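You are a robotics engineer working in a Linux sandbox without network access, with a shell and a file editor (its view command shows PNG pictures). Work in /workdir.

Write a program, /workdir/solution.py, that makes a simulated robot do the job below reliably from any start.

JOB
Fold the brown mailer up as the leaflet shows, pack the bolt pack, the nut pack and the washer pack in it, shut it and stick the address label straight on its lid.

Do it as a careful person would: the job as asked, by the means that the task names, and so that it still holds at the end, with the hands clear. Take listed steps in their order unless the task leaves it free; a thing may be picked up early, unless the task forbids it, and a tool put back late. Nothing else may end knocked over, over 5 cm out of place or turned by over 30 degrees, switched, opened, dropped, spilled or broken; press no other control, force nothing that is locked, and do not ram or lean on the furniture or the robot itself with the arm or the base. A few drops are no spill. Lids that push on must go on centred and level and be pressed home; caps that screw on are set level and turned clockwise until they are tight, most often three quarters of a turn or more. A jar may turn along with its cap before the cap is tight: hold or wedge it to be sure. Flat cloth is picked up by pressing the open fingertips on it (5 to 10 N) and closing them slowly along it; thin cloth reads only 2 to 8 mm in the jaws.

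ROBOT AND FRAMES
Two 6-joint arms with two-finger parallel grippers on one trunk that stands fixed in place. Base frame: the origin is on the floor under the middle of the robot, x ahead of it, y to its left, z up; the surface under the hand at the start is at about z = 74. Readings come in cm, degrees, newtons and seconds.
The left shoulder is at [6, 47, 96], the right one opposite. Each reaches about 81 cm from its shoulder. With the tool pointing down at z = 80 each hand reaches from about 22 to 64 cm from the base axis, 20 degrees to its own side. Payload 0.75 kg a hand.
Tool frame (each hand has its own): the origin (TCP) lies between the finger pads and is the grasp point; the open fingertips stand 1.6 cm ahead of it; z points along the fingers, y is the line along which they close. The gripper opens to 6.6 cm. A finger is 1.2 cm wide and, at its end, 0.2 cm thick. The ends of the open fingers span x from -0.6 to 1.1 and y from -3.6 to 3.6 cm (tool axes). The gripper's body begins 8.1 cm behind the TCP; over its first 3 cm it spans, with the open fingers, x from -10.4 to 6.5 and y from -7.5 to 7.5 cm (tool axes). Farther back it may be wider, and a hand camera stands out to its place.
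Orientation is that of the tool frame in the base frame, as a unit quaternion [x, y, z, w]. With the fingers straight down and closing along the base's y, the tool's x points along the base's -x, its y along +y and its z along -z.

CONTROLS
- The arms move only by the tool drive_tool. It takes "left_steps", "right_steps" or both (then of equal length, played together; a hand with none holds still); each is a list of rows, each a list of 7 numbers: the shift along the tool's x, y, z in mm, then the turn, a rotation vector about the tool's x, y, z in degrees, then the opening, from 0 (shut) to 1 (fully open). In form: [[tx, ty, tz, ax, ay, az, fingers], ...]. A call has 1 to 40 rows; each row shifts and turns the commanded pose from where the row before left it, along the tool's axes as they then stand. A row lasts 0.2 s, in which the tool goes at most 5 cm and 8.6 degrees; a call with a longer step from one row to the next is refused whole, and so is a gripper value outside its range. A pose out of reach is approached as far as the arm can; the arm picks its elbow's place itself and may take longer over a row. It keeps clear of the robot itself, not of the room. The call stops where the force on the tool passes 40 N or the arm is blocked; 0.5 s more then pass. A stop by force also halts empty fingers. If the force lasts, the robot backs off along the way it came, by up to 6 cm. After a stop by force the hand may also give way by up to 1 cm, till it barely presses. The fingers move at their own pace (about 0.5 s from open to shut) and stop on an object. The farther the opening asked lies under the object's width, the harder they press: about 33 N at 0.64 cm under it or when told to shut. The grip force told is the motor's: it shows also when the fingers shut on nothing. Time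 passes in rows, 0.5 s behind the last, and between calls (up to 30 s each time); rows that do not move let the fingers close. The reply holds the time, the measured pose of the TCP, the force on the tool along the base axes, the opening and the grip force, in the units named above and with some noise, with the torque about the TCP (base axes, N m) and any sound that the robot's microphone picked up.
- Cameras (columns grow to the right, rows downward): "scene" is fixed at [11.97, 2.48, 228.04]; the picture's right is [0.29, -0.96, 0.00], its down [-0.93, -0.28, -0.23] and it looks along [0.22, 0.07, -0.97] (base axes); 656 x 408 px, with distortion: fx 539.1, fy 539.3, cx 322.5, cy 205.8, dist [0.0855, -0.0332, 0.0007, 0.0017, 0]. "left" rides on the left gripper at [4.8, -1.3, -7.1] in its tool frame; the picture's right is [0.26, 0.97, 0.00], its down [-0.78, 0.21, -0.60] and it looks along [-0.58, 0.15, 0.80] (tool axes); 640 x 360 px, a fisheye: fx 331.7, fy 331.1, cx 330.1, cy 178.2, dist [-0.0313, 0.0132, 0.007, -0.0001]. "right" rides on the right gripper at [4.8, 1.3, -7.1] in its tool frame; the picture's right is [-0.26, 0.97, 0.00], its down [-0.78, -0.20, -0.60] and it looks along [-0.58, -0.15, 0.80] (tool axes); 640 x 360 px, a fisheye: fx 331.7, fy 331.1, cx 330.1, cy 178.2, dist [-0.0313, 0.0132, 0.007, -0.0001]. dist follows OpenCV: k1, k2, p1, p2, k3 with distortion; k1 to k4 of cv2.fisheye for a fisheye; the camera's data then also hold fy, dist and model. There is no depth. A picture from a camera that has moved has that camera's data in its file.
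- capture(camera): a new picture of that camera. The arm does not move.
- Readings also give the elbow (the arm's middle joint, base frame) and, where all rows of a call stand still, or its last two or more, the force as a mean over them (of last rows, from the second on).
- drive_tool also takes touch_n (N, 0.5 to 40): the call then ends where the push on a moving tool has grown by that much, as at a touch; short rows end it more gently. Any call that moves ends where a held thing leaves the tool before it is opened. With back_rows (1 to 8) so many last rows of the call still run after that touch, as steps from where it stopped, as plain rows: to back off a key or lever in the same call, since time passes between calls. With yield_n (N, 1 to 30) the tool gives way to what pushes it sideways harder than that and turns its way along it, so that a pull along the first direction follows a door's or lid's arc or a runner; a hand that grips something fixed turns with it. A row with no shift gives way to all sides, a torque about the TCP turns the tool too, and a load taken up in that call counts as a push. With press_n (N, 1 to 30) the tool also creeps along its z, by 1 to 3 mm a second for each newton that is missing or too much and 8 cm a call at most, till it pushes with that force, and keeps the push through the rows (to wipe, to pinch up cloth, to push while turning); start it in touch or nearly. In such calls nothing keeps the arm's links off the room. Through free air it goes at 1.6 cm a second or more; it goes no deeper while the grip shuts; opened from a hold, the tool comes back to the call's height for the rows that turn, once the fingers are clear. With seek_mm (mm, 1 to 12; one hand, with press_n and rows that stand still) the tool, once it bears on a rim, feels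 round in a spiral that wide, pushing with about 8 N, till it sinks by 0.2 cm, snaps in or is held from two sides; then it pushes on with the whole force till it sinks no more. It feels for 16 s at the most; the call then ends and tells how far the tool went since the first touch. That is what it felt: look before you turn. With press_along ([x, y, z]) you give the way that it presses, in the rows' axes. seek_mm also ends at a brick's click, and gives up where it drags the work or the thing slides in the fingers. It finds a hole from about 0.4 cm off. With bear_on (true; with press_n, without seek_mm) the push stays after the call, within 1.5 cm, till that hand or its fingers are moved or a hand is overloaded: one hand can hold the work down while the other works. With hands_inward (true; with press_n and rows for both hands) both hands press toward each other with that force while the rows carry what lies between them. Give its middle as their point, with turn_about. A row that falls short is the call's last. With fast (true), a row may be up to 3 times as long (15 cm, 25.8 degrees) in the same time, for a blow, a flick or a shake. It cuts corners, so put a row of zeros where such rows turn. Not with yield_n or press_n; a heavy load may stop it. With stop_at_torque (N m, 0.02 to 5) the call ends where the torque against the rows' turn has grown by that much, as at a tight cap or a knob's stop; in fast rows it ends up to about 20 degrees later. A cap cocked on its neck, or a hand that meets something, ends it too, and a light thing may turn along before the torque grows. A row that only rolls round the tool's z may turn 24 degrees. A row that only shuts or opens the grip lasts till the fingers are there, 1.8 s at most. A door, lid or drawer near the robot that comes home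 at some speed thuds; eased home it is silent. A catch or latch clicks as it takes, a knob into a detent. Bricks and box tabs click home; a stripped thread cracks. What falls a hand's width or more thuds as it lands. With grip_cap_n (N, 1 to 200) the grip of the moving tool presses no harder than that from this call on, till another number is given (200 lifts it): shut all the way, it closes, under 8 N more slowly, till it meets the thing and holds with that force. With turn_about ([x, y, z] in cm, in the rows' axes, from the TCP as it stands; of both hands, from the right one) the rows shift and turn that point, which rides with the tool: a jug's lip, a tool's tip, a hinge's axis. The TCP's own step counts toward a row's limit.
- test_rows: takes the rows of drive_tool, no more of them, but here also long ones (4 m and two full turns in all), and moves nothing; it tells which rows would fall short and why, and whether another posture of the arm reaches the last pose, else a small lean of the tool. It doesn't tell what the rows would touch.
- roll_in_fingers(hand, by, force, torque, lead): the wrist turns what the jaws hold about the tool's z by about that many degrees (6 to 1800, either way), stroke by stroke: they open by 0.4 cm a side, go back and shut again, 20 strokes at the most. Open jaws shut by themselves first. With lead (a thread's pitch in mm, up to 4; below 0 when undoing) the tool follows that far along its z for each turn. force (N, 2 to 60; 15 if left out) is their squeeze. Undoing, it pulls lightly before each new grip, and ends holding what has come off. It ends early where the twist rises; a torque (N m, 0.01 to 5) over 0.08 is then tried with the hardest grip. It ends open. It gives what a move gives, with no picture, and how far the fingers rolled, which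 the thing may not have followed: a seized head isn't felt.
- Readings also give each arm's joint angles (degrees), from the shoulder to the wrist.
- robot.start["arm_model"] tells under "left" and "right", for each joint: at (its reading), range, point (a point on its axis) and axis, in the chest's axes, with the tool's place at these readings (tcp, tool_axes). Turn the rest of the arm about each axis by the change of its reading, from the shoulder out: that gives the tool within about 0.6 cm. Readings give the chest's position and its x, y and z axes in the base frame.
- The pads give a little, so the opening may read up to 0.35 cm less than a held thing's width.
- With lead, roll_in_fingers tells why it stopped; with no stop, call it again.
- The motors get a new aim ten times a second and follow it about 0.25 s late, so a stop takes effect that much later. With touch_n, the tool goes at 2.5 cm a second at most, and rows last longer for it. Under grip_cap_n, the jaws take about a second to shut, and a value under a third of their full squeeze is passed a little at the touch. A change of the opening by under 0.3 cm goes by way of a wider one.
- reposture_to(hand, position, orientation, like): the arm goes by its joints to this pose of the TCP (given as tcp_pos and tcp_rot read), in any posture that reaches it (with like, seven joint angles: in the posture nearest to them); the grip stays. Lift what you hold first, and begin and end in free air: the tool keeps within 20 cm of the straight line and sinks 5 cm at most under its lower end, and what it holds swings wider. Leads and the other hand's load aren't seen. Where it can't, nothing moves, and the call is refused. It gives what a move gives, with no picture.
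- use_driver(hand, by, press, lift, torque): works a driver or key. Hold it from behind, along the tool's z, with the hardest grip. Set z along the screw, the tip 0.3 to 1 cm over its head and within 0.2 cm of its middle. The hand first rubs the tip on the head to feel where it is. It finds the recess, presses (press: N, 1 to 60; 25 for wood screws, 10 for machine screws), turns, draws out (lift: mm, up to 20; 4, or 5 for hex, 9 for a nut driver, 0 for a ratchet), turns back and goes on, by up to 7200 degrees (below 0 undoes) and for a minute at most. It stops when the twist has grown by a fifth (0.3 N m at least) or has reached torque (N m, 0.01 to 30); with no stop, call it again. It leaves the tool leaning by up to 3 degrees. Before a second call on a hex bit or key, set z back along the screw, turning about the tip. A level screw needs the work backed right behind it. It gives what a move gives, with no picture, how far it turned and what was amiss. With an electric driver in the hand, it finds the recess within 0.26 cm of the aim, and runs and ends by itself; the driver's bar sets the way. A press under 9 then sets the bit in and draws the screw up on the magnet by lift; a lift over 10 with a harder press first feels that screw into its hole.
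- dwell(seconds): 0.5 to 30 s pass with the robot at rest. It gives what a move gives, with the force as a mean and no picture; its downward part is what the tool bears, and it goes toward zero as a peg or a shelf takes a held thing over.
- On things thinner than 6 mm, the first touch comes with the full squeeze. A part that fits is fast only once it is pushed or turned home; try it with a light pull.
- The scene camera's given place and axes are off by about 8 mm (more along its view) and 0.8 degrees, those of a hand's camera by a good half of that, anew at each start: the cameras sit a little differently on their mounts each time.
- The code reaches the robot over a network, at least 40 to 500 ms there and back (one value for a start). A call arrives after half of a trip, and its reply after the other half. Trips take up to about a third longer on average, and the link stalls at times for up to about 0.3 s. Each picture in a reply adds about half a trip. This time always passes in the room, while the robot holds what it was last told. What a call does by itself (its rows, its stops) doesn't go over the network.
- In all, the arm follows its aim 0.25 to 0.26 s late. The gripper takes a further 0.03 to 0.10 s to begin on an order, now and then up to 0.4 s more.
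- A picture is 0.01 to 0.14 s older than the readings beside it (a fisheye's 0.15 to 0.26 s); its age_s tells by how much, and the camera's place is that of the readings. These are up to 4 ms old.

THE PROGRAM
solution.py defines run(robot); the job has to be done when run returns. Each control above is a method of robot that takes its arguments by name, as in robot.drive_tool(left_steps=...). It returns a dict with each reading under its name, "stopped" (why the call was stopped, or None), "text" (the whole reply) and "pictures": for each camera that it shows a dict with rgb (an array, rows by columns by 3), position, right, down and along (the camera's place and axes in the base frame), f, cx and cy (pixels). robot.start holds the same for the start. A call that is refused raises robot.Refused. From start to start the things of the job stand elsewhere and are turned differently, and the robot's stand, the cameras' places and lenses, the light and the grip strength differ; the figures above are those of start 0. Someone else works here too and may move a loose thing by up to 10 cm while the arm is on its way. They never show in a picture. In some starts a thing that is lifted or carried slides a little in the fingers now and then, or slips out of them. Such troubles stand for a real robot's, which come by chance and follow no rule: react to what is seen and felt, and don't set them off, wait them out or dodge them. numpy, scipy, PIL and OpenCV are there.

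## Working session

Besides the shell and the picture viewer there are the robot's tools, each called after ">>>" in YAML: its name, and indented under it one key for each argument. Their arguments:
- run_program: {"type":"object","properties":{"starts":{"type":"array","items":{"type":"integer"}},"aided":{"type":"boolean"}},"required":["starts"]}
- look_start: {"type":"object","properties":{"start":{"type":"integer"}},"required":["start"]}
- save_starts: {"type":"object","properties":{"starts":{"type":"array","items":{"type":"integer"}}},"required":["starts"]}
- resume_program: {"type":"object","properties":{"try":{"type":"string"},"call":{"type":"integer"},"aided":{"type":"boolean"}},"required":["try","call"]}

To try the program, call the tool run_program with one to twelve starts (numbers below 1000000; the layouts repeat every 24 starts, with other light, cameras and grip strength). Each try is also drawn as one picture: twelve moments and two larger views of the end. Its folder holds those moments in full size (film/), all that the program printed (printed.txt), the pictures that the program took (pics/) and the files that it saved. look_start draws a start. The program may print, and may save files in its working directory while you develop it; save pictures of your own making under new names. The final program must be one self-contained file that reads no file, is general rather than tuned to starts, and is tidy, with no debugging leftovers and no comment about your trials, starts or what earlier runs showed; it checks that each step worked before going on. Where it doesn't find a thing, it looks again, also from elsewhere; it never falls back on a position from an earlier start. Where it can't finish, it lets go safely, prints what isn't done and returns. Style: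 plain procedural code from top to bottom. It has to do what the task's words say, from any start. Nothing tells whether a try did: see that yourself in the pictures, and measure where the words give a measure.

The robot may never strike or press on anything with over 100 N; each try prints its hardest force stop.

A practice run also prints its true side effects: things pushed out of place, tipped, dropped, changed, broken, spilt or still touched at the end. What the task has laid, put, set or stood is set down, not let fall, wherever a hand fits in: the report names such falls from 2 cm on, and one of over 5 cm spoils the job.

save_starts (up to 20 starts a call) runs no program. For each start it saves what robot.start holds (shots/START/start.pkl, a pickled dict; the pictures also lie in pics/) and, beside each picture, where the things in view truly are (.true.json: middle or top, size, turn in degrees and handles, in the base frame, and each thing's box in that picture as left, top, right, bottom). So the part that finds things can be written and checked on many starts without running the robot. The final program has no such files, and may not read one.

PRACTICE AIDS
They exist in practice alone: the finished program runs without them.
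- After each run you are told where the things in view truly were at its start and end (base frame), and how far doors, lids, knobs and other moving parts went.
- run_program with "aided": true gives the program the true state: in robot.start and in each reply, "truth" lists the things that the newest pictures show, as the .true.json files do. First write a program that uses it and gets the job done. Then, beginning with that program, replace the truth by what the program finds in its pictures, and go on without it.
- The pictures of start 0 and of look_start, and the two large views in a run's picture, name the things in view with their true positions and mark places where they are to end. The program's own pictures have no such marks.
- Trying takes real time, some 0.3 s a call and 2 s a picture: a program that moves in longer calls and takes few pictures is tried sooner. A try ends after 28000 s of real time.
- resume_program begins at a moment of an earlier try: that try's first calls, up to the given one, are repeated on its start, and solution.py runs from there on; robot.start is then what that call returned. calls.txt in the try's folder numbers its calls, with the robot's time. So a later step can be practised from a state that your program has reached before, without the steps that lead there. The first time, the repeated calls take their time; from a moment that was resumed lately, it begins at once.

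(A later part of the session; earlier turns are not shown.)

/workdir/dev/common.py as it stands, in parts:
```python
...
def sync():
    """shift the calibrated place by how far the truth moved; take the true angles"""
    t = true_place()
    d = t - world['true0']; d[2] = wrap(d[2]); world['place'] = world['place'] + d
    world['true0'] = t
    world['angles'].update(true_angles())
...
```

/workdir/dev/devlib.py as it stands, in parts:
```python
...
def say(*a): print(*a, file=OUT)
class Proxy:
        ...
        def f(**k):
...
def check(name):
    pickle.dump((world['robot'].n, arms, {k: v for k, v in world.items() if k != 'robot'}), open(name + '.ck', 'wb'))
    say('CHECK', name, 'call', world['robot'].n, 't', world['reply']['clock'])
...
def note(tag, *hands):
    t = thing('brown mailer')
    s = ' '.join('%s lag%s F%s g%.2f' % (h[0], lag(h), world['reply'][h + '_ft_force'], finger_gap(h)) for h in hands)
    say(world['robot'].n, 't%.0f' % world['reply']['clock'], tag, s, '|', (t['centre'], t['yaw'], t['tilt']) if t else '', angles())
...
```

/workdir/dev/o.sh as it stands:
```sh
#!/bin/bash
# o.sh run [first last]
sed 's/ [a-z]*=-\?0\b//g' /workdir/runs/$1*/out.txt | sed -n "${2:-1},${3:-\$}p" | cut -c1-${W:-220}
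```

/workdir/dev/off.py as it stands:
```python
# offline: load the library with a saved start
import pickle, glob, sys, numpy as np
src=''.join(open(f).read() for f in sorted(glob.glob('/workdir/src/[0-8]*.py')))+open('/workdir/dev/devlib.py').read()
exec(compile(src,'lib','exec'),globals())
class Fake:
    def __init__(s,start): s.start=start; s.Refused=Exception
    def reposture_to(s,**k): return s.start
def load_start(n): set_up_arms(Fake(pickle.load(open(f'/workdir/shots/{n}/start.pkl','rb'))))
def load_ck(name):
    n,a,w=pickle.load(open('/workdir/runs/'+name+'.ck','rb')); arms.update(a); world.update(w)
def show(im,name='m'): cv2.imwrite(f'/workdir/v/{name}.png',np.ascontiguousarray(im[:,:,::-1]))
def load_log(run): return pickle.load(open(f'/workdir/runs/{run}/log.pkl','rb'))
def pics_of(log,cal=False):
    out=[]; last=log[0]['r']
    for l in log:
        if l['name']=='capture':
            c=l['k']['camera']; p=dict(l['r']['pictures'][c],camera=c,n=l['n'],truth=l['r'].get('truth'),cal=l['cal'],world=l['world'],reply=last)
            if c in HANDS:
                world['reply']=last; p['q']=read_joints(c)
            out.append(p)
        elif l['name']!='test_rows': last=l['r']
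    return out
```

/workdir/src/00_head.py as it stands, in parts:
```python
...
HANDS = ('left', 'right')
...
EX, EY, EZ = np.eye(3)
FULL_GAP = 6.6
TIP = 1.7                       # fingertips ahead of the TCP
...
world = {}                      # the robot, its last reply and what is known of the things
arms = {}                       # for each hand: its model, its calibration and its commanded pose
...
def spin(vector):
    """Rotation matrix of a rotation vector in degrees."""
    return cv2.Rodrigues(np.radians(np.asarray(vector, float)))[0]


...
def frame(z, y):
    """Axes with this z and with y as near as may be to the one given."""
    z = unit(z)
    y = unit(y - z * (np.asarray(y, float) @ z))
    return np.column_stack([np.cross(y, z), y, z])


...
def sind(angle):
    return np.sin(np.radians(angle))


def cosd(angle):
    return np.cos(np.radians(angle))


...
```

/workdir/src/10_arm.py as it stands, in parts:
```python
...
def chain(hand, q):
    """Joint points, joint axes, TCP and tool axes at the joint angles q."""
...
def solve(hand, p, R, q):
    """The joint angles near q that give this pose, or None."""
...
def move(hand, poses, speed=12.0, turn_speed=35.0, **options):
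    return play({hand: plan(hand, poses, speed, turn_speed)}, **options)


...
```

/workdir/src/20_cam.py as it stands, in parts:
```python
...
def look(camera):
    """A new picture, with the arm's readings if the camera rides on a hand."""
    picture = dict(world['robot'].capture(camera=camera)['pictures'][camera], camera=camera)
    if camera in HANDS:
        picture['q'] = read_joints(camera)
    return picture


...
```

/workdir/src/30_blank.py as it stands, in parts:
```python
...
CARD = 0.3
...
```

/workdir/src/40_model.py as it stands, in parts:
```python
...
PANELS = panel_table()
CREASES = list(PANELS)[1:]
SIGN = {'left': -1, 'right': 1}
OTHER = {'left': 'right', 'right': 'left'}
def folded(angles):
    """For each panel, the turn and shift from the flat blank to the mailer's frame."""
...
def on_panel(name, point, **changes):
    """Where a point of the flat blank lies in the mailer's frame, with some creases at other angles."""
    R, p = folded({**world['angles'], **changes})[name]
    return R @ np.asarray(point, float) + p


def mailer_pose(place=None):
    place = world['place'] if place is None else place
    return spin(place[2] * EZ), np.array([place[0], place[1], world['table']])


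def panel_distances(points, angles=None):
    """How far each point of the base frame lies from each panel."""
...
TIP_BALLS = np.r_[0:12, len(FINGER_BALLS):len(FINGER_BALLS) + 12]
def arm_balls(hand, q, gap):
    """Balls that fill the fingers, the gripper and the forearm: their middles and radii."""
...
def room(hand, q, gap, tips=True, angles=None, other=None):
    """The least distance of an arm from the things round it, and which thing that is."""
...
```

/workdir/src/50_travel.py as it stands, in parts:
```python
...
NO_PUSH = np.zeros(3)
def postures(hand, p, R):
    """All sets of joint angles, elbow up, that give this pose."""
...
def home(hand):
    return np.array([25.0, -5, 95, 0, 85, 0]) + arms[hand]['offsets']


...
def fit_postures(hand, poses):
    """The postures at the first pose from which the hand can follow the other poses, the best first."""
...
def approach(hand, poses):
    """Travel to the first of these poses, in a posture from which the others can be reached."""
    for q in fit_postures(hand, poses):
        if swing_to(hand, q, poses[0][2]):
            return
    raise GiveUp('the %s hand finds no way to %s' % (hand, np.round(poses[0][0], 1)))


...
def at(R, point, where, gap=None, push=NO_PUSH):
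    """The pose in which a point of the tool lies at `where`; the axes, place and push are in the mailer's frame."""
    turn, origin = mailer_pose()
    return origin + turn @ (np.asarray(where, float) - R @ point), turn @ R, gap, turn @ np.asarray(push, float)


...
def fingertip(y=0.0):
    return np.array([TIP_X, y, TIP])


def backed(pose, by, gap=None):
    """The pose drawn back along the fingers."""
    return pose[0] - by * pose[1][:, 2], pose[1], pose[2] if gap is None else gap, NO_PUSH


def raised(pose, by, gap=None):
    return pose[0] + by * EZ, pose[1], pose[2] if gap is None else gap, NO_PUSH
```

>>> resume_program:
  try: "020_start20"
  call: 62
  aided: true

```text
start 20: the program ran to its end; ended at 204 s after 16 calls; force stops 0; side effects: sp box is still touched; sp box front is still touched; picture: runs/021_start20/film.png
truly, at the start (base frame, cm): brown mailer middle [40.9, -0.7, 74.1], turned -88.0 degrees; bolt pack middle [57.6, 14.9, 75.0], turned 19.0 degrees; brown mailer inside top [41.3, -0.7, 74.3], turned -88.0 degrees; nut pack middle [45.2, 23.0, 74.9], turned 88.0 degrees; washer pack middle [64.6, 41.4, 74.9], turned 117.0 degrees; address label middle [50.4, -29.4, 81.5], turned -93.0 degrees; brown mailer right front ear middle [33.7, -11.4, 74.1], turned to -0.0 degrees (shut 90.0, open 0.0); brown mailer front wall middle [33.3, -0.9, 74.1], turned to 0.0 degrees (shut 90.0, open 0.0); brown mailer left front ear middle [33.1, 9.5, 74.1], turned to -0.0 degrees (shut 90.0, open 0.0); brown mailer right outer wall middle [41.2, -11.8, 74.1], turned to -0.0 degrees (shut 90.0, open 0.0); brown mailer left inner wall middle [40.4, 16.0, 74.1], turned to 0.0 degrees (shut 90.0, open 0.0); brown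 mailer left wall top middle [40.5, 13.2, 74.1], turned to -0.0 degrees (shut 90.0, open 0.0); brown mailer right wall top middle [41.3, -14.6, 74.1], turned to -0.0 degrees (shut 90.0, open 0.0); brown mailer left outer wall middle [40.6, 10.4, 74.1], turned to -0.0 degrees (shut 90.0, open 0.0); brown mailer right inner wall middle [41.3, -17.4, 74.1], turned to 0.0 degrees (shut 90.0, open 0.0); brown mailer right back ear middle [48.7, -11.0, 74.1], turned to 0.0 degrees (shut 90.0, open 0.0)
truly, at the end (base frame, cm): brown mailer middle [42.0, -0.6, 74.1], turned -87.0 degrees; bolt pack middle [57.6, 14.9, 75.0], turned 19.0 degrees; brown mailer inside top [42.4, -0.6, 74.3], turned -87.0 degrees; nut pack middle [45.2, 23.0, 74.9], turned 88.0 degrees; washer pack middle [64.6, 41.4, 74.9], turned 117.0 degrees; address label middle [50.4, -29.4, 81.5], turned -93.0 degrees; brown mailer front wall middle [36.4, -0.9, 76.6], turned to 78.5 degrees (shut 90.0, open 0.0); brown mailer back wall middle [49.7, -0.2, 74.2], turned to 0.2 degrees (shut 90.0, open 0.0); brown mailer right front ear middle [37.0, -11.3, 76.5], turned to -0.2 degrees (shut 90.0, open 0.0); brown mailer left back ear middle [49.0, 10.3, 74.2], turned to 0.2 degrees (shut 90.0, open 0.0); brown mailer left outer wall middle [41.4, 10.5, 74.2], turned to 0.2 degrees (shut 90.0, open 0.0); brown mailer lid middle [57.1, 0.2, 74.2], turned to -0.2 degrees (shut 90.0, open 0.0); brown mailer right back ear middle [50.1, -10.6, 74.2], turned to 0.2 degrees (shut 90.0, open 0.0); brown mailer right outer wall middle [42.6, -11.7, 74.2], turned to 0.2 degrees (shut 90.0, open 0.0); brown mailer left front ear middle [35.8, 9.6, 76.5], turned to -0.2 degrees (shut 90.0, open 0.0); brown mailer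 left wall top middle [41.3, 13.3, 74.2], turned to -0.0 degrees (shut 90.0, open 0.0)
truly, parts that move: brown mailer right front ear turns from 90 (shut) to 0 (open) degrees: -0 at the start, -0.2 to -0 on the way, -0.2 at the end; brown mailer front wall turns from 90 (shut) to 0 (open) degrees: 0 at the start, 0 to 133.8 on the way, 78.5 at the end; brown mailer left front ear turns from 90 (shut) to 0 (open) degrees: -0 at the start, -0.2 to -0 on the way, -0.2 at the end; brown mailer right outer wall turns from 90 (shut) to 0 (open) degrees: -0 at the start, -0 to 0.6 on the way, 0.2 at the end; brown mailer left inner wall turns from 90 (shut) to 0 (open) degrees: 0 at the start, 0 to 0 on the way, -0 at the end; brown mailer left wall top turns from 90 (shut) to 0 (open) degrees: -0 at the start, -0 to -0 on the way, -0 at the end; brown mailer right wall top turns from 90 (shut) to 0 (open) degrees: -0 at the start, -0 to -0 on the way, -0 at the end; brown mailer left outer wall turns from 90 (shut) to 0 (open) degrees: -0 at the start, -0 to 0.7 on the way, 0.2 at the end
```

```bash
cd /workdir; dev/o.sh 021
```

```text
63 t97 top120 r lag[ 0.25 -0.   -0.03] F[-8.2, -5.7, 4.6] g2.67 | ([41.9, -0.5, 74.1], -87.0, 0) fw=118 low=1 row=1
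64 t99 back r lag[ 0.21 -0.02 -0.09] F[0.0, 1.2, 2.8] g2.65 | ([41.9, -0.5, 74.1], -87.0, 0) fw=60 low=1 row=1
65 t101 top120 r lag[ 0.45 -0.56 -0.55] F[-10.4, -9.2, 4.9] g2.70 | ([41.9, -0.5, 74.1], -87.0, 0) fw=126 low=1 row=1
66 t106 dwell5 r lag[ 0.56 -0.58 -0.58] F[-9.5, -7.5, 3.4] g2.73 | ([41.9, -0.6, 74.1], -87.0, 0) fw=127 low=1
67 t109 back r lag[ 0.07 -0.19 -0.31] F[2.0, 3.3, 0.8] g2.65 | ([41.9, -0.6, 74.1], -87.0, 0) fw=74 low=1
68 t111 top120 r lag[ 0.85 -0.78 -0.06] F[-7.9, -8.7, 4.2] g2.67 | ([41.9, -0.6, 74.1], -87.0, 0) fw=126 low=1
69 t121 dwell10 r lag[ 1.01 -0.79 -0.18] F[-6.0, -6.6, 3.1] g2.67 | ([41.9, -0.6, 74.1], -87.0, 0) fw=129
70 t124 back r lag[ 0.31 -0.01 -0.11] F[-0.6, -4.0, 2.6] g2.65 | ([41.9, -0.6, 74.1], -87.0, 0) fw=76
71 t126 top120 r lag[ 0.78 -0.61 -0.2 ] F[-8.0, -7.6, 4.4] g2.67 | ([41.9, -0.6, 74.1], -87.0, 0) fw=127
72 t146 dwell20 r lag[ 0.98 -0.58 -0.3 ] F[-4.7, -2.9, 1.8] g2.67 | ([42.0, -0.6, 74.1], -87.0, 0) fw=130
73 t148 back r lag[ 0.21 -0.07 -0.25] F[1.2, 2.7, 1.8] g2.65 | ([42.0, -0.6, 74.1], -87.0, 0) fw=75
74 t150 top120 r lag[ 0.95 -0.88 -0.31] F[-7.4, -7.8, 5.4] g2.67 | ([42.0, -0.6, 74.1], -87.0, 0) fw=129
75 t181 dwell30 r lag[ 1.19 -0.87 -0.48] F[-4.8, -3.5, 2.9] g2.67 | ([42.0, -0.6, 74.1], -87.0, 0) fw=133
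76 t191 dwell10 r lag[ 1.23 -0.87 -0.5 ] F[-4.6, -3.0, 2.6] g2.67 | ([42.0, -0.6, 74.1], -87.0, 0) fw=134
77 t194 back r lag[ 0.17 -0.16 -0.44] F[2.1, 5.0, -1.3] g2.65 | ([42.0, -0.6, 74.1], -87.0, 0) fw=80
78 t204 rest  | ([42.0, -0.6, 74.1], -87.0, 0) fw=78
```

```bash
cd /workdir; cat >> src/50_travel.py <<'EOF'
def pointing(hand, azimuth, elevation, roll):
    """Tool axes in the mailer's frame. The hand comes in from its own side, `azimuth` round toward the front and
    `elevation` above the table. At roll 0 its camera is on top; at roll 90 it is on the side of the lid."""
    z = -np.array([SIGN[hand] * cosd(azimuth) * cosd(elevation), -sind(azimuth) * cosd(elevation), sind(elevation)])
    level = np.array([-sind(azimuth) * SIGN[hand], -cosd(azimuth), 0]) * SIGN[hand]
    return frame(z, -level) @ spin(SIGN[hand] * roll * EZ)


def lowest_tip(R, gap):
    """The corner of the fingertips that touches the table first."""
    corners = np.array([(x, s * (gap / 2 + 0.1), TIP) for x in (-0.28, 0.72) for s in (-1, 1)])
    heights = corners @ R[2]
    return corners[heights < heights.min() + 0.08].mean(axis=0)


EOF
cat > dev/opt.py <<'EOF'
exec(open('/workdir/dev/off.py').read()); exec(open('/workdir/dev/common.py').read())
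load_start(20)
world.update(place=np.array([42,0,-90.]), angles=dict.fromkeys(CREASES, 0.0), obstacles={'trunk': (np.array([-10., 0, 60]), 0, np.array([26.5, 60, 23.5]))})
for h in HANDS: arms[h]['aim']=home(h)
def A(**k): return {**world['angles'], **{a.replace('_',' '):b for a,b in k.items()}}
def best_q(h,pose):
    qs=postures(h,*pose[:2])
    return min(qs,key=lambda q:abs(q[3])+10*max(0,20-abs(q[4]))) if qs else None
def rate(h,poses,angle_sets,other=None):
    """least room over poses (each with its list of angle sets)"""
    worst=(99,''); q=None
    for k,(pose,sets) in enumerate(zip(poses,angle_sets)):
        q=best_q(h,pose) if q is None else solve(h,*pose[:2],q)
        if q is None: return (-50,'reach%d'%k),None
        for a in sets:
            r=room(h,q,pose[2],False,a,other); worst=min(worst,(round(float(r[0]),1),r[1]+'@%d'%k))
    return worst,q
def draw(items,angles,name='m'):
    """items: (hand,q,gap). three orthographic views in the mailer frame"""
    R,p=mailer_pose(); ims=[]
    for ax,ay in ((0,1),(0,2),(1,2)):
        im=np.full((420,500,3),255,np.uint8)
        def px(v): return (int(250+9*v[ax]),int((230 if ay==1 else 380)-9*v[ay]))
        if ay==2: cv2.line(im,(0,380),(500,380),(0,150,0))
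        for (h,q,g),col in zip(items,((200,0,0),(0,0,200),(0,150,150),(150,0,150))):
            c,r=arm_balls(h,q,g)
            for ci,ri in zip((c-p)@R,r): cv2.circle(im,px(ci),int(9*ri),col,1)
        for n,(Rp,pp) in folded(angles).items():
            c=PANELS[n]['corners']; v=np.c_[c,np.full(len(c),.15)]@Rp.T+pp
            cv2.polylines(im,[np.array([px(x) for x in v])],True,(120,70,0),2)
        ims.append(im)
    show(np.hstack(ims),name)
EOF
cat > dev/t1.py <<'EOF'
exec(open('/workdir/dev/opt.py').read())
print(pointing('right',0,45,0),pointing('right',0,45,90),pointing('left',0,45,0),pointing('left',0,45,90),sep='\n')
sets=[A(back=a) for a in (90,110,122,134)]
for Y in (-3,-8.5):
  res=[]
  for az in range(15,91,15):
    for el in (35,42,50,58,66):
      for roll in range(-180,180,30):
        for g in (0,6):
            R=pointing('left',az,el,roll); pose=lambda: at(R,lowest_tip(R,g),(4,Y,.3),g)
            rs=[]
            for x0 in (34,42):
                world['place'][0]=x0; r,q=rate('left',[pose()],[sets]); rs.append(r)
                if r[0]<0: break
            res.append((min(rs),az,el,roll,g,None if q is None else q.round()))
  res.sort(key=lambda t:-t[0][0]); print(Y); [print(r) for r in res[:10]]
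EOF
python3 dev/t1.py
```

```text
[[-0.71  0.   -0.71]
 [ 0.    1.    0.  ]
 [ 0.71  0.   -0.71]]
[[-0.    0.71 -0.71]
 [ 1.    0.    0.  ]
 [ 0.   -0.71 -0.71]]
[[ 0.71  0.    0.71]
 [ 0.   -1.    0.  ]
 [ 0.71  0.   -0.71]]
[[ 0.    0.71  0.71]
 [ 1.   -0.    0.  ]
 [ 0.    0.71 -0.71]]
-3
((-0.7, 'lid@0'), 60, 50, 0, 0, array([ 73.,  45.,  92., -67.,  29., -80.]))
((-0.7, 'lid@0'), 60, 50, 0, 6, array([ 73.,  45.,  92., -67.,  29., -80.]))
((-0.8, 'trunk@0'), 75, 42, -30, 0, array([ 79.,  51.,  85., -71.,  45., -93.]))
((-0.8, 'flap@0'), 90, 42, -90, 6, array([  78.,   54.,   72.,  -58.,   58., -158.]))
((-0.8, 'flap@0'), 90, 42, 90, 6, array([ 78.,  55.,  71., -58.,  59.,  22.]))
((-0.9, 'flap@0'), 90, 42, -60, 0, array([  80.,   57.,   71.,  -59.,   59., -125.]))
((-0.9, 'flap@0'), 90, 42, 60, 0, array([ 80.,  56.,  73., -59.,  59.,  -4.]))
((-0.9, 'lid@0'), 90, 58, -90, 0, array([  75.,   53.,   70.,  -39.,   54., -172.]))
((-0.9, 'lid@0'), 90, 58, 90, 0, array([ 75.,  54.,  69., -39.,  55.,   7.]))
((-1.0, 'lid@0'), 30, 35, 30, 0, array([  66.,   44.,  108.,   10.,  -27., -156.]))
-8.5
((-0.3, 'flap@0'), 15, 35, -60, 0, array([ 67.,  42., 113., -14., -31., 127.]))
((-0.4, 'trunk@0'), 15, 42, 0, 0, array([  67.,   40.,  110.,  -19.,  -19., -167.]))
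((-0.4, 'trunk@0'), 15, 42, 0, 6, array([  67.,   40.,  110.,  -19.,  -19., -167.]))
((-0.5, 'lid@0'), 15, 35, -30, 0, array([ 66.,  42., 113., -14., -31., 157.]))
((-0.5, 'trunk@0'), 30, 58, 90, 0, array([ 72.,  40.,  99., -33.,  12., -48.]))
((-0.5, 'trunk@0'), 45, 58, 90, 0, array([ 75.,  41.,  96., -48.,  21., -18.]))
((-0.5, 'trunk@0'), 90, 50, -150, 6, array([ 82.,  56.,  65., -46.,  62., 136.]))
((-0.6, 'trunk@0'), 15, 35, 150, 0, array([ 67.,  42., 113., -14., -30., -23.]))
((-0.6, 'flap@0'), 45, 42, 90, 6, array([  77.,   41.,  102.,   77.,  -24., -143.]))
((-0.6, 'trunk@0'), 75, 50, 150, 6, array([ 80.,  44.,  91., -59.,  43.,  79.]))
```

```bash
cd /workdir; cat > dev/t1.py <<'EOF'
exec(open('/workdir/dev/opt.py').read())
sets=[A(back=a) for a in (90,105,115,124,132)]
for X,Y in ((4,-3.5),(4,-8.5)):
  res=[]
  for az in range(15,106,15):
    for el in (30,36,42,50,58):
      for roll in range(-180,180,30):
        for g in (0,6):
            R=pointing('left',az,el,roll); pose=lambda: at(R,lowest_tip(R,g),(X,Y,.3),g)
            world['place'][0]=43; r,q=rate('left',[pose()],[sets])
            res.append((r,az,el,roll,g,None if q is None else q.round()))
  res.sort(key=lambda t:-t[0][0]); print(Y); [print(r) for r in res[:8]]
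print('phase 1')
sets=[A(back=a) for a in (60,90,100)]
res=[]
for az in range(0,91,15):
    for el in (42,50,58,66,75):
      for roll in range(-180,180,30):
        for g in (6,):
            R=pointing('left',az,el,roll); pose=lambda: at(R,fingertip(),(3,-1,.3),g)
            if abs(R[2,1])>0.05: continue
            world['place'][0]=33; r,q=rate('left',[pose()],[sets])
            res.append((r,az,el,roll,g,None if q is None else q.round()))
res.sort(key=lambda t:-t[0][0]); [print(r) for r in res[:8]]
EOF
python3 dev/t1.py
```

```text
-3.5
((1.0, 'front@0'), 90, 42, 30, 0, array([ 71.,  60.,  64., -59.,  55., -43.]))
((0.8, 'table@0'), 90, 36, -120, 0, array([ 72.,  61.,  67., 112., -56.,  -6.]))
((0.8, 'table@0'), 90, 36, 120, 0, array([ 73.,  63.,  62., -66.,  58.,  52.]))
((0.7, 'front@0'), 75, 36, 30, 6, array([ 71.,  57.,  71., -75.,  44., -39.]))
((0.7, 'front@0'), 90, 36, 30, 6, array([ 72.,  66.,  53., -63.,  60., -45.]))
((0.6, 'front@0'), 60, 36, 60, 0, array([  66.,   51.,   90.,   75.,  -30., -169.]))
((0.6, 'front@0'), 75, 36, -60, 0, array([  70.,   55.,   79.,  -81.,   42., -121.]))
((0.6, 'front@0'), 75, 36, 60, 0, array([ 70.,  55.,  80., -82.,  42.,  -0.]))
-8.5
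((2.2, 'front@0'), 75, 50, 150, 0, array([ 72.,  51.,  78., -55.,  41.,  67.]))
((2.2, 'front@0'), 90, 58, 30, 0, array([ 71.,  55.,  66., -38.,  54., -57.]))
((2.2, 'table@0'), 105, 58, 30, 0, array([ 72.,  62.,  53., -35.,  68., -49.]))
((2.0, 'table@0'), 90, 50, -120, 0, array([ 74.,  55.,  70., -50.,  54., 163.]))
((2.0, 'table@0'), 90, 50, 120, 0, array([ 74.,  57.,  66., -48.,  56.,  42.]))
((1.9, 'front@0'), 75, 42, -180, 0, array([ 74.,  51.,  82., -71.,  42., 113.]))
((1.9, 'trunk@0'), 90, 42, -180, 0, array([ 76.,  57.,  69., -59.,  57., 112.]))
((1.9, 'trunk@0'), 90, 42, -180, 6, array([ 76.,  57.,  69., -59.,  57., 112.]))
phase 1
((1.9, 'floor@0'), 45, 50, -180, 6, array([ 68.,  42.,  99., -84.,  15., 102.]))
((1.9, 'floor@0'), 45, 58, 0, 6, array([  67.,   42.,   94.,  -41.,   18., -122.]))
((1.9, 'floor@0'), 60, 50, -180, 6, array([ 72.,  44.,  94., -70.,  27., 102.]))
((1.9, 'floor@0'), 75, 50, -180, 6, array([ 75.,  48.,  85., -59.,  40., 104.]))
((1.9, 'floor@0'), 90, 50, -180, 6, array([ 76.,  53.,  74., -50.,  54., 107.]))
((1.4, 'front@0'), 30, 42, -180, 6, array([ 64.,  42., 106.,  10., -16.,  -7.]))
((1.4, 'front@0'), 45, 42, -180, 6, array([ 69.,  43., 103.,  58., -21., -39.]))
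((1.4, 'floor@0'), 45, 50, 0, 6, array([ 68.,  42., 100., -88.,  15., -74.]))
```

```bash
cd /workdir; cat > dev/t1.py <<'EOF'
exec(open('/workdir/dev/opt.py').read())
world['place'][0]=43
world['angles'].update(back=77)
def nz(h,q,g,a,other,skip=('floor','table')):
    c,r=arm_balls(h,q,g); oc,orr=arm_balls(OTHER[h],*other); d=panel_distances(c,a)
    d['other']=np.min(np.linalg.norm(c[:,None]-oc,axis=2)-orr,axis=1)
    d['table']=c[:,2]-world['table']+np.where(np.arange(len(c))<48,9,0)+1
    return min((round(float(np.min(v-r)),1),n) for n,v in d.items() if n not in ('floor','left outer','right outer'))
for XP,roll_p in ((1,90),(1,-90)):
  RP=pointing('right',90,45,roll_p); c=fingertip(1.3*np.sign(-RP[2,1]))
  ths=(14,70,105,133)
  PQ=[best_q('right',at(RP,c,on_panel('front',(XP,-8.5 if t>20 else -9.3,-.1),front=t),2.6)) for t in ths]
  print(XP,roll_p,[q.round() for q in PQ],[room('right',q,2.6,False,A(front=t)) for q,t in zip(PQ,ths)])
  res=[]
  for X,Y in ((-1.5,1.5),(-2.5,1),(-1,2.5)):
   for az in (-15,0,15,30):
    for el in (38,46,55):
      for roll in range(-180,180,45):
        for g in (0,):
            R=pointing('left',az,el,roll); q=best_q('left',at(R,lowest_tip(R,g),(X,Y,.3),g))
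            if q is None: continue
            res.append((min(nz('left',q,g,A(front=t),(pq,2.6)) for t,pq in zip(ths,PQ)),X,Y,az,el,roll,g,q.round()))
  res.sort(key=lambda t:-t[0][0]); [print(r) for r in res[:7]]
EOF
python3 dev/t1.py
```

```text
1 90 [array([ 74.,  48.,  85., -61.,  51.,  26.]), array([ 71.,  46.,  83., -59.,  51.,  20.]), array([ 69.,  47.,  81., -59.,  50.,  17.]), array([ 67.,  49.,  79., -59.,  49.,  16.])] [(np.float64(2.1486180134758626), 'table'), (np.float64(2.2245963942708635), 'front'), (np.float64(2.9295963331782806), 'front'), (np.float64(3.208455908054826), 'front')]
((0.3, 'front'), -2.5, 1, 0, 55, -45, 0, array([40., 49., 80., 48., 36., 50.]))
((0.2, 'other'), -1.5, 1.5, 0, 55, 135, 0, array([  41.,   50.,   77.,   46.,   37., -127.]))
((0.2, 'front'), -1, 2.5, 30, 55, -45, 0, array([47., 47., 84., 28., 16., 97.]))
((0.1, 'front'), -1.5, 1.5, 15, 55, -45, 0, array([44., 47., 84., 45., 25., 66.]))
((0.1, 'other'), -1.5, 1.5, 15, 55, 45, 0, array([ 44.,  48.,  83.,  45.,  25., 156.]))
((0.0, 'front'), -2.5, 1, 0, 55, 135, 0, array([  41.,   49.,   81.,   47.,   36., -130.]))
((-0.0, 'front'), -2.5, 1, 15, 55, -180, 0, array([ 43.,  46.,  86.,  47.,  24., -71.]))
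1 -90 [array([  74.,   47.,   87.,  -61.,   51., -153.]), array([  71.,   45.,   85.,  -60.,   51., -159.]), array([  68.,   46.,   82.,  -59.,   50., -162.]), array([  67.,   48.,   81.,  -60.,   49., -163.])] [(np.float64(2.1486247883804537), 'table'), (np.float64(2.224610127665893), 'front'), (np.float64(2.92960290277809), 'front'), (np.float64(3.208467997851657), 'front')]
((0.3, 'lid'), -1.5, 1.5, 0, 55, 135, 0, array([  41.,   50.,   77.,   46.,   37., -127.]))
((0.3, 'front'), -2.5, 1, 0, 55, -45, 0, array([40., 49., 80., 48., 36., 50.]))
((0.2, 'front'), -1.5, 1.5, 15, 55, 45, 0, array([ 44.,  48.,  83.,  45.,  25., 156.]))
((0.2, 'front'), -1, 2.5, 30, 55, -45, 0, array([47., 47., 84., 28., 16., 97.]))
((0.1, 'front'), -1.5, 1.5, 15, 55, -45, 0, array([44., 47., 84., 45., 25., 66.]))
((0.1, 'other'), -2.5, 1, 30, 55, -135, 0, array([46., 45., 89., 34., 14.,  1.]))
((0.0, 'front'), -2.5, 1, 0, 55, 135, 0, array([  41.,   49.,   81.,   47.,   36., -130.]))
```

```bash
cd /workdir; python3 - <<'EOF'
s=open('dev/t1.py').read()
s=s.replace("((1,90),(1,-90))","((-2,90),(-2,-90))").replace("((-1.5,1.5),(-2.5,1),(-1,2.5))","((-6.5,1.5),(-6.5,2.8),(-5,2))").replace("(38,46,55)","(32,40,48,56)").replace("range(-180,180,45)","range(-180,180,30)").replace("(-15,0,15,30)","(-10,0,10,20)")
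open('dev/t1.py','w').write(s)
EOF
python3 dev/t1.py | cut -c1-200
```

```text
-2 90 [array([ 75.,  52.,  76., -57.,  54.,  21.]), array([ 72.,  51.,  74., -56.,  55.,  15.]), array([ 70.,  52.,  71., -55.,  54.,  13.]), array([ 68.,  53.,  69., -55.,  53.,  11.])] [(np.float64(
((1.5, 'front'), -6.5, 2.8, 20, 56, -90, 0, array([39., 44., 91., 50., 22., 16.]))
((1.4, 'left back ear'), -6.5, 2.8, 10, 40, -180, 0, array([ 34.,  46.,  95., -88., -34.,  54.]))
((1.3, 'left front ear'), -6.5, 2.8, 10, 48, 90, 0, array([ 35.,  45.,  93.,  74.,  29., 162.]))
((1.2, 'left back ear'), -6.5, 2.8, 10, 48, -90, 0, array([ 35.,  46.,  92.,  73.,  30., -17.]))
((1.1, 'left front ear'), -6.5, 2.8, 20, 48, -90, 0, array([ 37.,  44.,  97.,  84.,  21., -19.]))
((1.0, 'front'), -6.5, 1.5, 0, 40, 0, 0, array([32., 48., 92., 82., 41., 55.]))
((1.0, 'left wing'), -6.5, 1.5, 0, 48, -90, 0, array([ 34.,  47.,  90.,  66.,  37., -19.]))
-2 -90 [array([  75.,   52.,   77.,  -58.,   54., -158.]), array([  72.,   50.,   75.,  -56.,   54., -164.]), array([  70.,   51.,   73.,  -56.,   53., -167.]), array([  68.,   53.,   71.,  -56.,   52
((1.5, 'front'), -6.5, 2.8, 20, 56, -90, 0, array([39., 44., 91., 50., 22., 16.]))
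((1.4, 'left back ear'), -6.5, 2.8, 10, 40, -180, 0, array([ 34.,  46.,  95., -88., -34.,  54.]))
((1.3, 'left front ear'), -6.5, 2.8, 10, 48, 90, 0, array([ 35.,  45.,  93.,  74.,  29., 162.]))
((1.2, 'left back ear'), -6.5, 2.8, 10, 48, -90, 0, array([ 35.,  46.,  92.,  73.,  30., -17.]))
((1.1, 'left front ear'), -6.5, 2.8, 20, 48, -90, 0, array([ 37.,  44.,  97.,  84.,  21., -19.]))
((1.0, 'front'), -6.5, 1.5, 0, 40, 0, 0, array([32., 48., 92., 82., 41., 55.]))
((1.0, 'left wing'), -6.5, 1.5, 0, 48, -90, 0, array([ 34.,  47.,  90.,  66.,  37., -19.]))
```

```bash
cd /workdir; cat > src/60_fold.py <<'EOF'
# ---------------------------------------------------------------- folding the tray

SET_TIME = 4.0                  # a crease must be held this long to take its set


def wait(seconds):
    world['reply'] = world['robot'].dwell(seconds=seconds)


def press_down(hand, R, X, Y, force, gap=0.0, height=CARD):
    """Set the fingertips on the card and leave them pressing."""
    tip = lowest_tip(R, gap)
    poses = [backed(at(R, tip, (X, Y, height), gap), 8), at(R, tip, (X, Y, height + 0.8), gap), at(R, tip, (X, Y, CARD), gap, -force * EZ)]
    approach(hand, poses)
    move(hand, poses[1:2], 8)
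    settle(hand, 0.2)
    move(hand, poses[2:], 2.5)


def here(hand, gap=None, push=NO_PUSH):
    return *chain(hand, arms[hand]['aim'])[2:], gap, push


def let_go(hand, by=8.0):
    """Take the load off the fingertips and draw them back."""
    move(hand, [raised(here(hand), 0.5), backed(raised(here(hand), 0.5), by)], 10)


def pinch_front_up(lean):
    """With one fingertip on the floor and the other on the front wall's edge, lever the wall off the table."""
    hand, reach = 'right', 0.65 + 5 * cosd(world['angles']['front']) + 0.15 * sind(world['angles']['front'])

    def pose(lean, z, gap, span, force=0.0):
        return at(spin(-lean * EX) @ frame(-EZ, -EY), fingertip(-span / 2), (4, -4.5, z), gap, -force * EZ)

    wide = reach + 0.55
    approach(hand, [pose(-3, 6, wide, wide), pose(-3, CARD, wide, wide), pose(lean, CARD, wide, wide)])
    move(hand, [pose(-3, 1.1, wide, wide)], 6)
    settle(hand)
    move(hand, [pose(-3, 0.25, wide, wide, 15)], 2)
    move(hand, [pose(-3, 0.25, reach - 0.9, reach - 0.2, 15)], 2.5, grip_cap_n=11)
    span = finger_gap(hand)
    move(hand, [pose(lean, 0.25, span - 1.0, span, 15)] + [pose(lean, 0.25, span - 1.0, span, 15)] * 8, 12, 41)
    note('pinched', hand)
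    move(hand, [pose(lean, 0.25, 6.4, span, 8), pose(lean, 1.2, 6.4, 6.4), pose(lean, 7, 6.4, 6.4)], 8, 15, grip_cap_n=200)


def raise_back_wall(most):
    """Tip the blank up by its front wall, get a finger under the back wall and fold that well past upright."""
    def pusher(angle, X=7.0, lift=0.0, force=0.0):
        R = pointing('right', 0, 35, np.interp(angle, [20, 100], [90, 180]))
        where = on_panel('back', (X, 8.65, -0.1), back=angle) + lift * EZ
        return at(R, fingertip(-FULL_GAP / 2), where, FULL_GAP, force * np.array([0, -sind(angle), cosd(angle)]))

    arc = [pusher(angle, force=np.interp(angle, [10, 130], [2, 8])) for angle in np.r_[20:most:10, most]]
    entry = [raised(pusher(10, 15), 5), pusher(10, 15, 0.1), pusher(10, 9.5), pusher(12)]
    approach('right', entry + arc)
    move('right', entry[1:2], 8)
    settle('right', 0.15)
    press_down('left', pointing('left', 30, 68, 0), 2.5, -9, 6, height=0.3 + 3.85 * sind(world['angles']['front']))
    note('tipped', 'left')
    move('right', entry[2:], 5)
    note('under', 'right')
    let_go('left', 5)
    press_down('left', pointing('left', 60, 50, 0), 2.5, -2.8, 18, height=1.2)
    note('held', 'left', 'right')
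    for k in range(0, len(arc), 3):
        move('right', arc[k:k + 3], 5, 30)
        note('arc', 'right')
    wait(SET_TIME)
    note('set', 'right', 'left')
    move('right', [pusher(angle) for angle in np.arange(most, 64, -10)] + [backed(pusher(65), 9)], 8)


def raise_front_wall(most):
    """Get a finger under the front wall's edge and fold the wall well past upright."""
    R, tip, X = pointing('right', 90, 45, 90), fingertip(-1.3), -2.5
    press_down('left', pointing('left', 20, 56, -90), -6.5, 2.8, 18)

    def at_edge(angle, depth):
        return at(R, tip, on_panel('front', (X, -10.15, 0), front=angle) + depth * R[:, 2] - 0.1 * EZ, 2.6)

    def on_face(angle, force=0.0):
        return at(R, tip, on_panel('front', (X, -8.45, -0.1), front=angle), 2.6, force * np.array([0, sind(angle), cosd(angle)]))

    first = world['angles']['front']
    depth = min(1.8, (5 * sind(first) - 0.45) / sind(45))
    before = at_edge(first, depth)
    before = (before[0] - 0.9 * mailer_pose()[0][:, 1], *before[1:])
    poses = [raised(before, 5), raised(before, 0.8), before, at_edge(first, depth), at_edge(first + 15, depth), at_edge(max(45, first + 25), 1.8)]
    arc = [on_face(angle, 6) for angle in np.r_[60:most:10, most]]
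    approach('right', poses + arc)
    move('right', poses[1:2], 6)
    settle('right')
    move('right', poses[2:], 4)
    note('lifted', 'right')
    move('right', arc, 5)
    wait(SET_TIME)
    note('set', 'right', 'left')
    move('right', [on_face(angle) for angle in np.arange(most, 64, -10)] + [raised(backed(on_face(65), 2), 6)], 8)
    let_go('left', 10)


def front_grip(hand, angle, gap, lift=0.0, force=0.0, tilt=0.0):
    """The pose in which a hand holds the front wall at this angle."""
    where = on_panel('front', (3.2 * SIGN[hand], -7.05, CARD / 2), front=angle) + lift * EZ
    return at(spin((90 - angle - tilt) * EX) @ pointing(hand, 0, 62, 0), fingertip(), where, gap, -force * EZ)


def grip_front(hand):
    angle = world['angles']['front']
    poses = [backed(front_grip(hand, angle, 3.0), 9), front_grip(hand, angle, 3.0), front_grip(hand, 90, 0.0, 8, tilt=5)]
    approach(hand, poses)
    move(hand, poses[1:2], 8)
    settle(hand, 0.15)
    move(hand, [front_grip(hand, angle, 0.0)] * 4 + [front_grip(hand, angle, 0.0, force=12)])


def fold_ear(hand, wall, most):
    """Push one ear round, past square, with the shut fingers."""
    name, s, toward = '%s %s ear' % (hand, wall), SIGN[hand], -1 if wall == 'front' else 1

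    def pose(angle, clear=0.0, force=0.0):
        share = np.clip(angle / 145, 0, 1)
        R = pointing(hand, 20 - 30 * share, 45, 180) if wall == 'front' else pointing(hand, 35 * share - 10, 38, 180)
        where = on_panel(name, (s * 11.5, toward * 7.3, -0.35 - clear), **{name: angle})
        normal = folded({**world['angles'], name: angle})[name][0][:, 2]
        return at(R, fingertip(), where, 0.0, force * normal)

    first = world['angles'][name]
    poses = [backed(pose(first, 1.2), 7), pose(first, 1.2)] + [pose(angle, force=2) for angle in np.r_[first:most:15, most]]
    approach(hand, poses)
    move(hand, poses[1:2], 8)
    settle(hand, 0.2)
    move(hand, poses[2:], 5)
    wait(SET_TIME)
    note(name, hand)
    move(hand, [pose(angle) for angle in np.arange(most, 69, -15)] + [pose(70, 0.5), backed(pose(70, 0.5), 8)], 9)


def roll_side(hand):
    """Raise a side wall, roll its inner half over the ears and pinch the two halves together."""
    holder, s = OTHER[hand], SIGN[hand]

    def pose(X, z, elevation, gap, force=0.0):
        return at(pointing(hand, 0, elevation, 90), fingertip(-s * gap / 2), (s * X, -1.0, z), gap)

    under = pose(16.2, 4.3, 28, 0.0)
    steps = [pose(13.9, 4.65, 28, 3.0), pose(10.6, 3.8, 30, 5.2), pose(8.9, 3.8, 45, 5.2), pose(8.85, 3.6, 65, 4.9),
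             pose(8.85, 3.1, 75, 4.3), pose(8.85, 2.6, 85, 3.4), pose(8.8, 1.8, 90, 2.0), pose(8.75, 1.5, 90, 0.9)]
    outside = pose(22, 4.3, 28, 0.0)
    approach(hand, [raised(outside, 5), outside, under] + steps)
    move(hand, [outside], 8)
    move(holder, [front_grip(holder, 90, 0.0, 8, tilt=5)], 6)
    note('lifted', holder)
    move(hand, [under], 6)
    move(holder, [front_grip(holder, 90, 0.0, 0.5, tilt=5), front_grip(holder, 90, 0.0, force=12, tilt=5)], 4)
    note('lowered', holder, hand)
    for step in steps:
        move(hand, [step], 4, 20)
        note('roll', hand)
    move(hand, [(*steps[-1][:2], 0.0, NO_PUSH)] * 5)
    note('pinched', hand, holder)
    check('pinched ' + hand)
    move(hand, [pose(9.6, 1.5, 90, 2.6)] * 2 + [pose(9.6, 9, 90, 2.6)], 6)
    note('free', hand)


EOF
cat >> dev/common.py <<'EOF'
def observe():
    sync(); note('observed')
def shift_to(hand, x):
    move(hand, [here(hand, None, -5 * EZ)])
    p, R, _, _ = here(hand); d = np.array([x - world['place'][0], 0, 0])
    move(hand, [(p + d, R, None, -5 * EZ)], 4)
    if DRY: world['place'] = world['place'] + d
DRY = False
EOF
cat > dev/e12.py <<'EOF'
def main(robot):
    for lean in (22, 26):
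        pinch_front_up(lean); observe(); expect(front=14)
    check('pinched')
    raise_back_wall(132); expect(back=77); observe()
    shift_to('left', 43); let_go('left'); observe(); check('back')
    raise_front_wall(132); expect(front=77); observe(); check('front')
    grip_front('left'); observe()
    for wall in ('front', 'back'): fold_ear('right', wall, 145); expect(**{'right %s ear' % wall: 85}); observe()
    check('ears')
    roll_side('right'); look('right')
EOF
cat > dev/dry.py <<'EOF'
# kinematic dry run: dry.py eN.py x0 [angles]
import sys
exec(open('/workdir/dev/opt.py').read()); exec(open('/workdir/dev/'+sys.argv[1]).read()); DRY=True
world['place'][0]=float(sys.argv[2])
if len(sys.argv)>3: world['angles'].update(eval(sys.argv[3]))
import inspect
def play(routes,**o):
    for h,route in routes.items():
        worst={}
        for q,op,_ in route:
            c,r=arm_balls(h,q,op*FULL_GAP); oc,orr=arm_balls(OTHER[h],arms[OTHER[h]]['aim'],arms[OTHER[h]]['opening']*FULL_GAP)
            d=panel_distances(c); d['table']=c[:,2]-74
            for v in d.values(): v[TIP_BALLS]=99
            m,y,hf=world['obstacles']['trunk']; d['TRUNK']=np.linalg.norm(np.maximum(np.abs(c-m)-hf,0),axis=1)
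            d['OTHER']=np.min(np.linalg.norm(c[:,None]-oc,axis=2)-orr,axis=1)
            for n,v in d.items(): worst[n]=min(worst.get(n,99),np.min(v-r))
        Q=np.array([q for q,_,_ in route]); who=[f.function for f in inspect.stack()[1:6] if f.function not in('move','<module>','main')]
        bad=' '.join('%s %.1f'%(n,v) for n,v in sorted(worst.items(),key=lambda t:t[1]) if v<(1.5 if n in('TRUNK','OTHER') else 0.7))
        if bad or who[0]=='swing_to' or np.abs(Q[:,4]).min()<12: print(h[0],who[0],who[-1],len(route),Q[-1].round().astype(int),'q4min %d'%np.abs(Q[:,4]).min(),bad)
        world['rows']=world.get('rows',0)+len(route)+3
        arms[h].update(aim=route[-1][0],opening=route[-1][1],push=route[-1][2])
def nothing(*a,**k): pass
settle=wait=note=check=look=observe=nothing
def finger_gap(h): return arms[h]['opening']*FULL_GAP+0.7
def joints(h): return arms[h]['aim']
def expect(**k): world['angles'].update(k)
main(None); print('time',world['rows']*.2)
EOF
echo "def expect(**k): pass" >> dev/common.py; python3 dev/dry.py e12.py 41 2>&1 | tail -70
```

```text
r swing_to pinch_front_up 12 [ 59  40  77  -3  61 -30] q4min 61 
r swing_to pinch_front_up 5 [ 59  40  77  -3  62 -30] q4min 61 
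r swing_to raise_back_wall 33 [  16   47   94 -104  -54  -41] q4min 1 
r raise_back_wall raise_back_wall 4 [  16   54   91 -101  -53  -46] q4min 53 table -4.2
Traceback (most recent call last):
  File "/workdir/dev/dry.py", line 27, in <module>
    main(None); print('time',world['rows']*.2)
    ~~~~^^^^^^
  File "<string>", line 5, in main
  File "lib", line 836, in raise_back_wall
  File "lib", line 790, in press_down
  File "lib", line 729, in approach
GiveUp: the left hand finds no way to [30.3  0.4 84.3]
```

```bash
cd /workdir; sed -i 's/np.interp(angle, \[20, 100\], \[90, 180\])/np.interp(angle, [20, 100], [-90, -180])/; s/pointing(.right., 90, 45, 90), fingertip(-1.3)/pointing("right", 90, 45, 90), fingertip(1.3)/; s/fingertip(-s \* gap \/ 2)/fingertip(s * gap \/ 2)/' src/60_fold.py; sed -i 's/"right"/'"'right'"'/' src/60_fold.py;  python3 dev/dry.py e12.py 41 2>&1 | tail -70
```

```text
r swing_to pinch_front_up 12 [ 59  40  77  -3  61 -30] q4min 61 
r swing_to pinch_front_up 5 [ 59  40  77  -3  62 -30] q4min 61 
r swing_to raise_back_wall 15 [ 20  41  90  73  54 -29] q4min 53 
Traceback (most recent call last):
  File "/workdir/dev/dry.py", line 27, in <module>
    main(None); print('time',world['rows']*.2)
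    ~~~~^^^^^^
  File "<string>", line 5, in main
  File "lib", line 836, in raise_back_wall
  File "lib", line 790, in press_down
  File "lib", line 729, in approach
GiveUp: the left hand finds no way to [30.3  0.4 84.3]
```

```bash
cd /workdir; cat >> dev/common.py <<'EOF'
_approach = approach
def approach(hand, poses):
    try: _approach(hand, poses)
    except GiveUp:
        for k, p in enumerate(poses):
            say('  pose', k, [(q.round().astype(int), room(hand, q, p[2] or 0)) for q in postures(hand, *p[:2])])
            if k > 3: break
        say('  fit', fit_postures(hand, poses)); raise
EOF
python3 dev/dry.py e12.py 41 2>&1 | tail -70
```

```text
r swing_to pinch_front_up 12 [ 59  40  77  -3  61 -30] q4min 61 
r swing_to pinch_front_up 5 [ 59  40  77  -3  62 -30] q4min 61 
r swing_to raise_back_wall 15 [ 20  41  90  73  54 -29] q4min 53 
  pose 0 []
  pose 1 []
  pose 2 []
  fit []
Traceback (most recent call last):
  File "/workdir/dev/dry.py", line 27, in <module>
    main(None); print('time',world['rows']*.2)
    ~~~~^^^^^^
  File "<string>", line 5, in main
  File "lib", line 836, in raise_back_wall
  File "lib", line 790, in press_down
  File "<string>", line 61, in approach
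  File "lib", line 729, in approach
GiveUp: the left hand finds no way to [30.3  0.4 84.3]
```

```bash
cd /workdir; sed -i "s/pointing('left', 30, 68, 0)/pointing('left', 30, 70, 170)/; s/pointing('left', 60, 50, 0)/pointing('left', 85, 55, 90)/" src/60_fold.py;  python3 dev/dry.py e12.py 41 2>&1 | tail -70;  python3 dev/dry.py e12.py 33 2>&1 | head -14
```

```text
r swing_to pinch_front_up 12 [ 59  40  77  -3  61 -30] q4min 61 
r swing_to pinch_front_up 5 [ 59  40  77  -3  62 -30] q4min 61 
r swing_to raise_back_wall 15 [ 20  41  90  73  54 -29] q4min 53 
l swing_to raise_back_wall 13 [63 31 89 -2 40 -6] q4min 39 
l swing_to raise_back_wall 7 [ 72  42  77 -41  54   1] q4min 39 
l swing_to raise_front_wall 19 [ 36  30 102  46  26  18] q4min 26 
r swing_to raise_front_wall 17 [ 76  47  76 -54  58  16] q4min 51 
  pose 0 [(array([ 49,  20, 111,  26,  21, 114]), (np.float64(-0.3615044609796345), 'other arm')), (array([  49,   20,  111, -154,  -21,  -66]), (np.float64(-0.3615022513218289), 'other arm'))]
  pose 1 [(array([ 51,  37, 101,  32,  15, 108]), (np.float64(-1.3863062693650083), 'other arm')), (array([  51,   37,  101, -148,  -15,  -71]), (np.float64(-1.3863019982117133), 'other arm'))]
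  pose 2 [(array([ 45,  33,  87,  32,  47, 117]), (np.float64(0.6674149000792482), 'other arm')), (array([  45,   33,   87, -148,  -47,  -63]), (np.float64(0.6674154426914405), 'other arm'))]
  fit [array([ 49.04,  20.45, 110.68,  25.72,  21.38, 113.98]), array([  49.07,   20.45,  110.68, -154.29,  -21.38,  -65.99])]
Traceback (most recent call last):
  File "/workdir/dev/dry.py", line 27, in <module>
    main(None); print('time',world['rows']*.2)
    ~~~~^^^^^^
  File "<string>", line 8, in main
  File "lib", line 889, in grip_front
  File "<string>", line 61, in approach
  File "lib", line 729, in approach
GiveUp: the left hand finds no way to [35.3  8.4 85.1]
r swing_to pinch_front_up 13 [ 67  34  89  -3  56 -21] q4min 56 
r pinch_front_up pinch_front_up 5 [ 67  39  90  -4  50 -21] q4min 49 TRUNK 1.3
r pinch_front_up pinch_front_up 4 [ 67  40  90  -4  49 -21] q4min 48 TRUNK 1.0
r pinch_front_up pinch_front_up 1 [ 67  41  89  -4  49 -21] q4min 49 TRUNK 1.3
r swing_to pinch_front_up 5 [ 67  34  89  -3  56 -21] q4min 56 
r pinch_front_up pinch_front_up 5 [ 67  39  90  -4  50 -21] q4min 50 TRUNK 1.4
r pinch_front_up pinch_front_up 4 [ 67  40  90  -4  49 -21] q4min 48 TRUNK 1.0
r pinch_front_up pinch_front_up 1 [ 67  41  89  -4  49 -21] q4min 49 TRUNK 1.4
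r swing_to raise_back_wall 15 [ 24  32 110  83  49 -42] q4min 48 
l swing_to raise_back_wall 14 [72 26 98 -7 36  7] q4min 36 
l press_down raise_back_wall 5 [72 38 92 -8 31  8] q4min 30 TRUNK 0.5
l press_down raise_back_wall 4 [72 40 92 -8 28  8] q4min 28 TRUNK -1.2
l let_go raise_back_wall 5 [72 31 96 -8 33  8] q4min 28 TRUNK -0.9
l swing_to raise_back_wall 9 [ 81  39  83 -42  57  10] q4min 35 
```

```bash
cd /workdir; sed -i "s/    grip_front('left'); observe()/    go_home('right'); grip_front('left'); observe()/" dev/e12.py;  python3 dev/dry.py e12.py 41 2>&1 | tail -n +8
```

```text
r swing_to go_home 15 [25 -5 95  0 85  0] q4min 62 
l swing_to grip_front 10 [ 49  20 111  26  21 114] q4min 21 
l grip_front grip_front 7 [ 51  37 101  32  15 108] q4min 15 front 0.1 left front ear 0.7
r swing_to fold_ear 17 [ 36  17 136 -64 -26  36] q4min 1 
r swing_to fold_ear 5 [  16   48   80 -120  -64   61] q4min 44 
  pose 0 [(array([  9,  30, 118,  82,  62, 127]), (np.float64(7.396525223849684), 'table')), (array([  9,  30, 118, -98, -62, -53]), (np.float64(7.396529273968701), 'table'))]
  pose 1 [(array([  9,  39, 116,  85,  61, 119]), (np.float64(2.3965250880336755), 'table')), (array([  9,  39, 116, -95, -61, -61]), (np.float64(2.3965290285570036), 'table'))]
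  pose 2 [(array([ 18,  40, 113,  92,  57, 121]), (np.float64(2.396524582993655), 'table')), (array([ 18,  40, 113, -88, -57, -59]), (np.float64(2.396527647315557), 'table'))]
  pose 3 [(array([ 22,  38, 111,  93,  55, 125]), (np.float64(4.0709458369519975), 'table')), (array([ 22,  38, 111, -87, -55, -55]), (np.float64(4.07094871248224), 'table'))]
  pose 4 [(array([ 28,  39, 107,  94,  50, 131]), (np.float64(1.9064803519267572), 'right front ear')), (array([ 28,  39, 107, -86, -50, -49]), (np.float64(1.9064932933042593), 'right front ear'))]
  fit []
Traceback (most recent call last):
  File "/workdir/dev/dry.py", line 27, in <module>
    main(None); print('time',world['rows']*.2)
    ~~~~^^^^^^
  File "<string>", line 11, in main
  File "lib", line 928, in roll_side
  File "<string>", line 61, in approach
  File "lib", line 729, in approach
GiveUp: the right hand finds no way to [ 41.8 -23.5  84.1]
```

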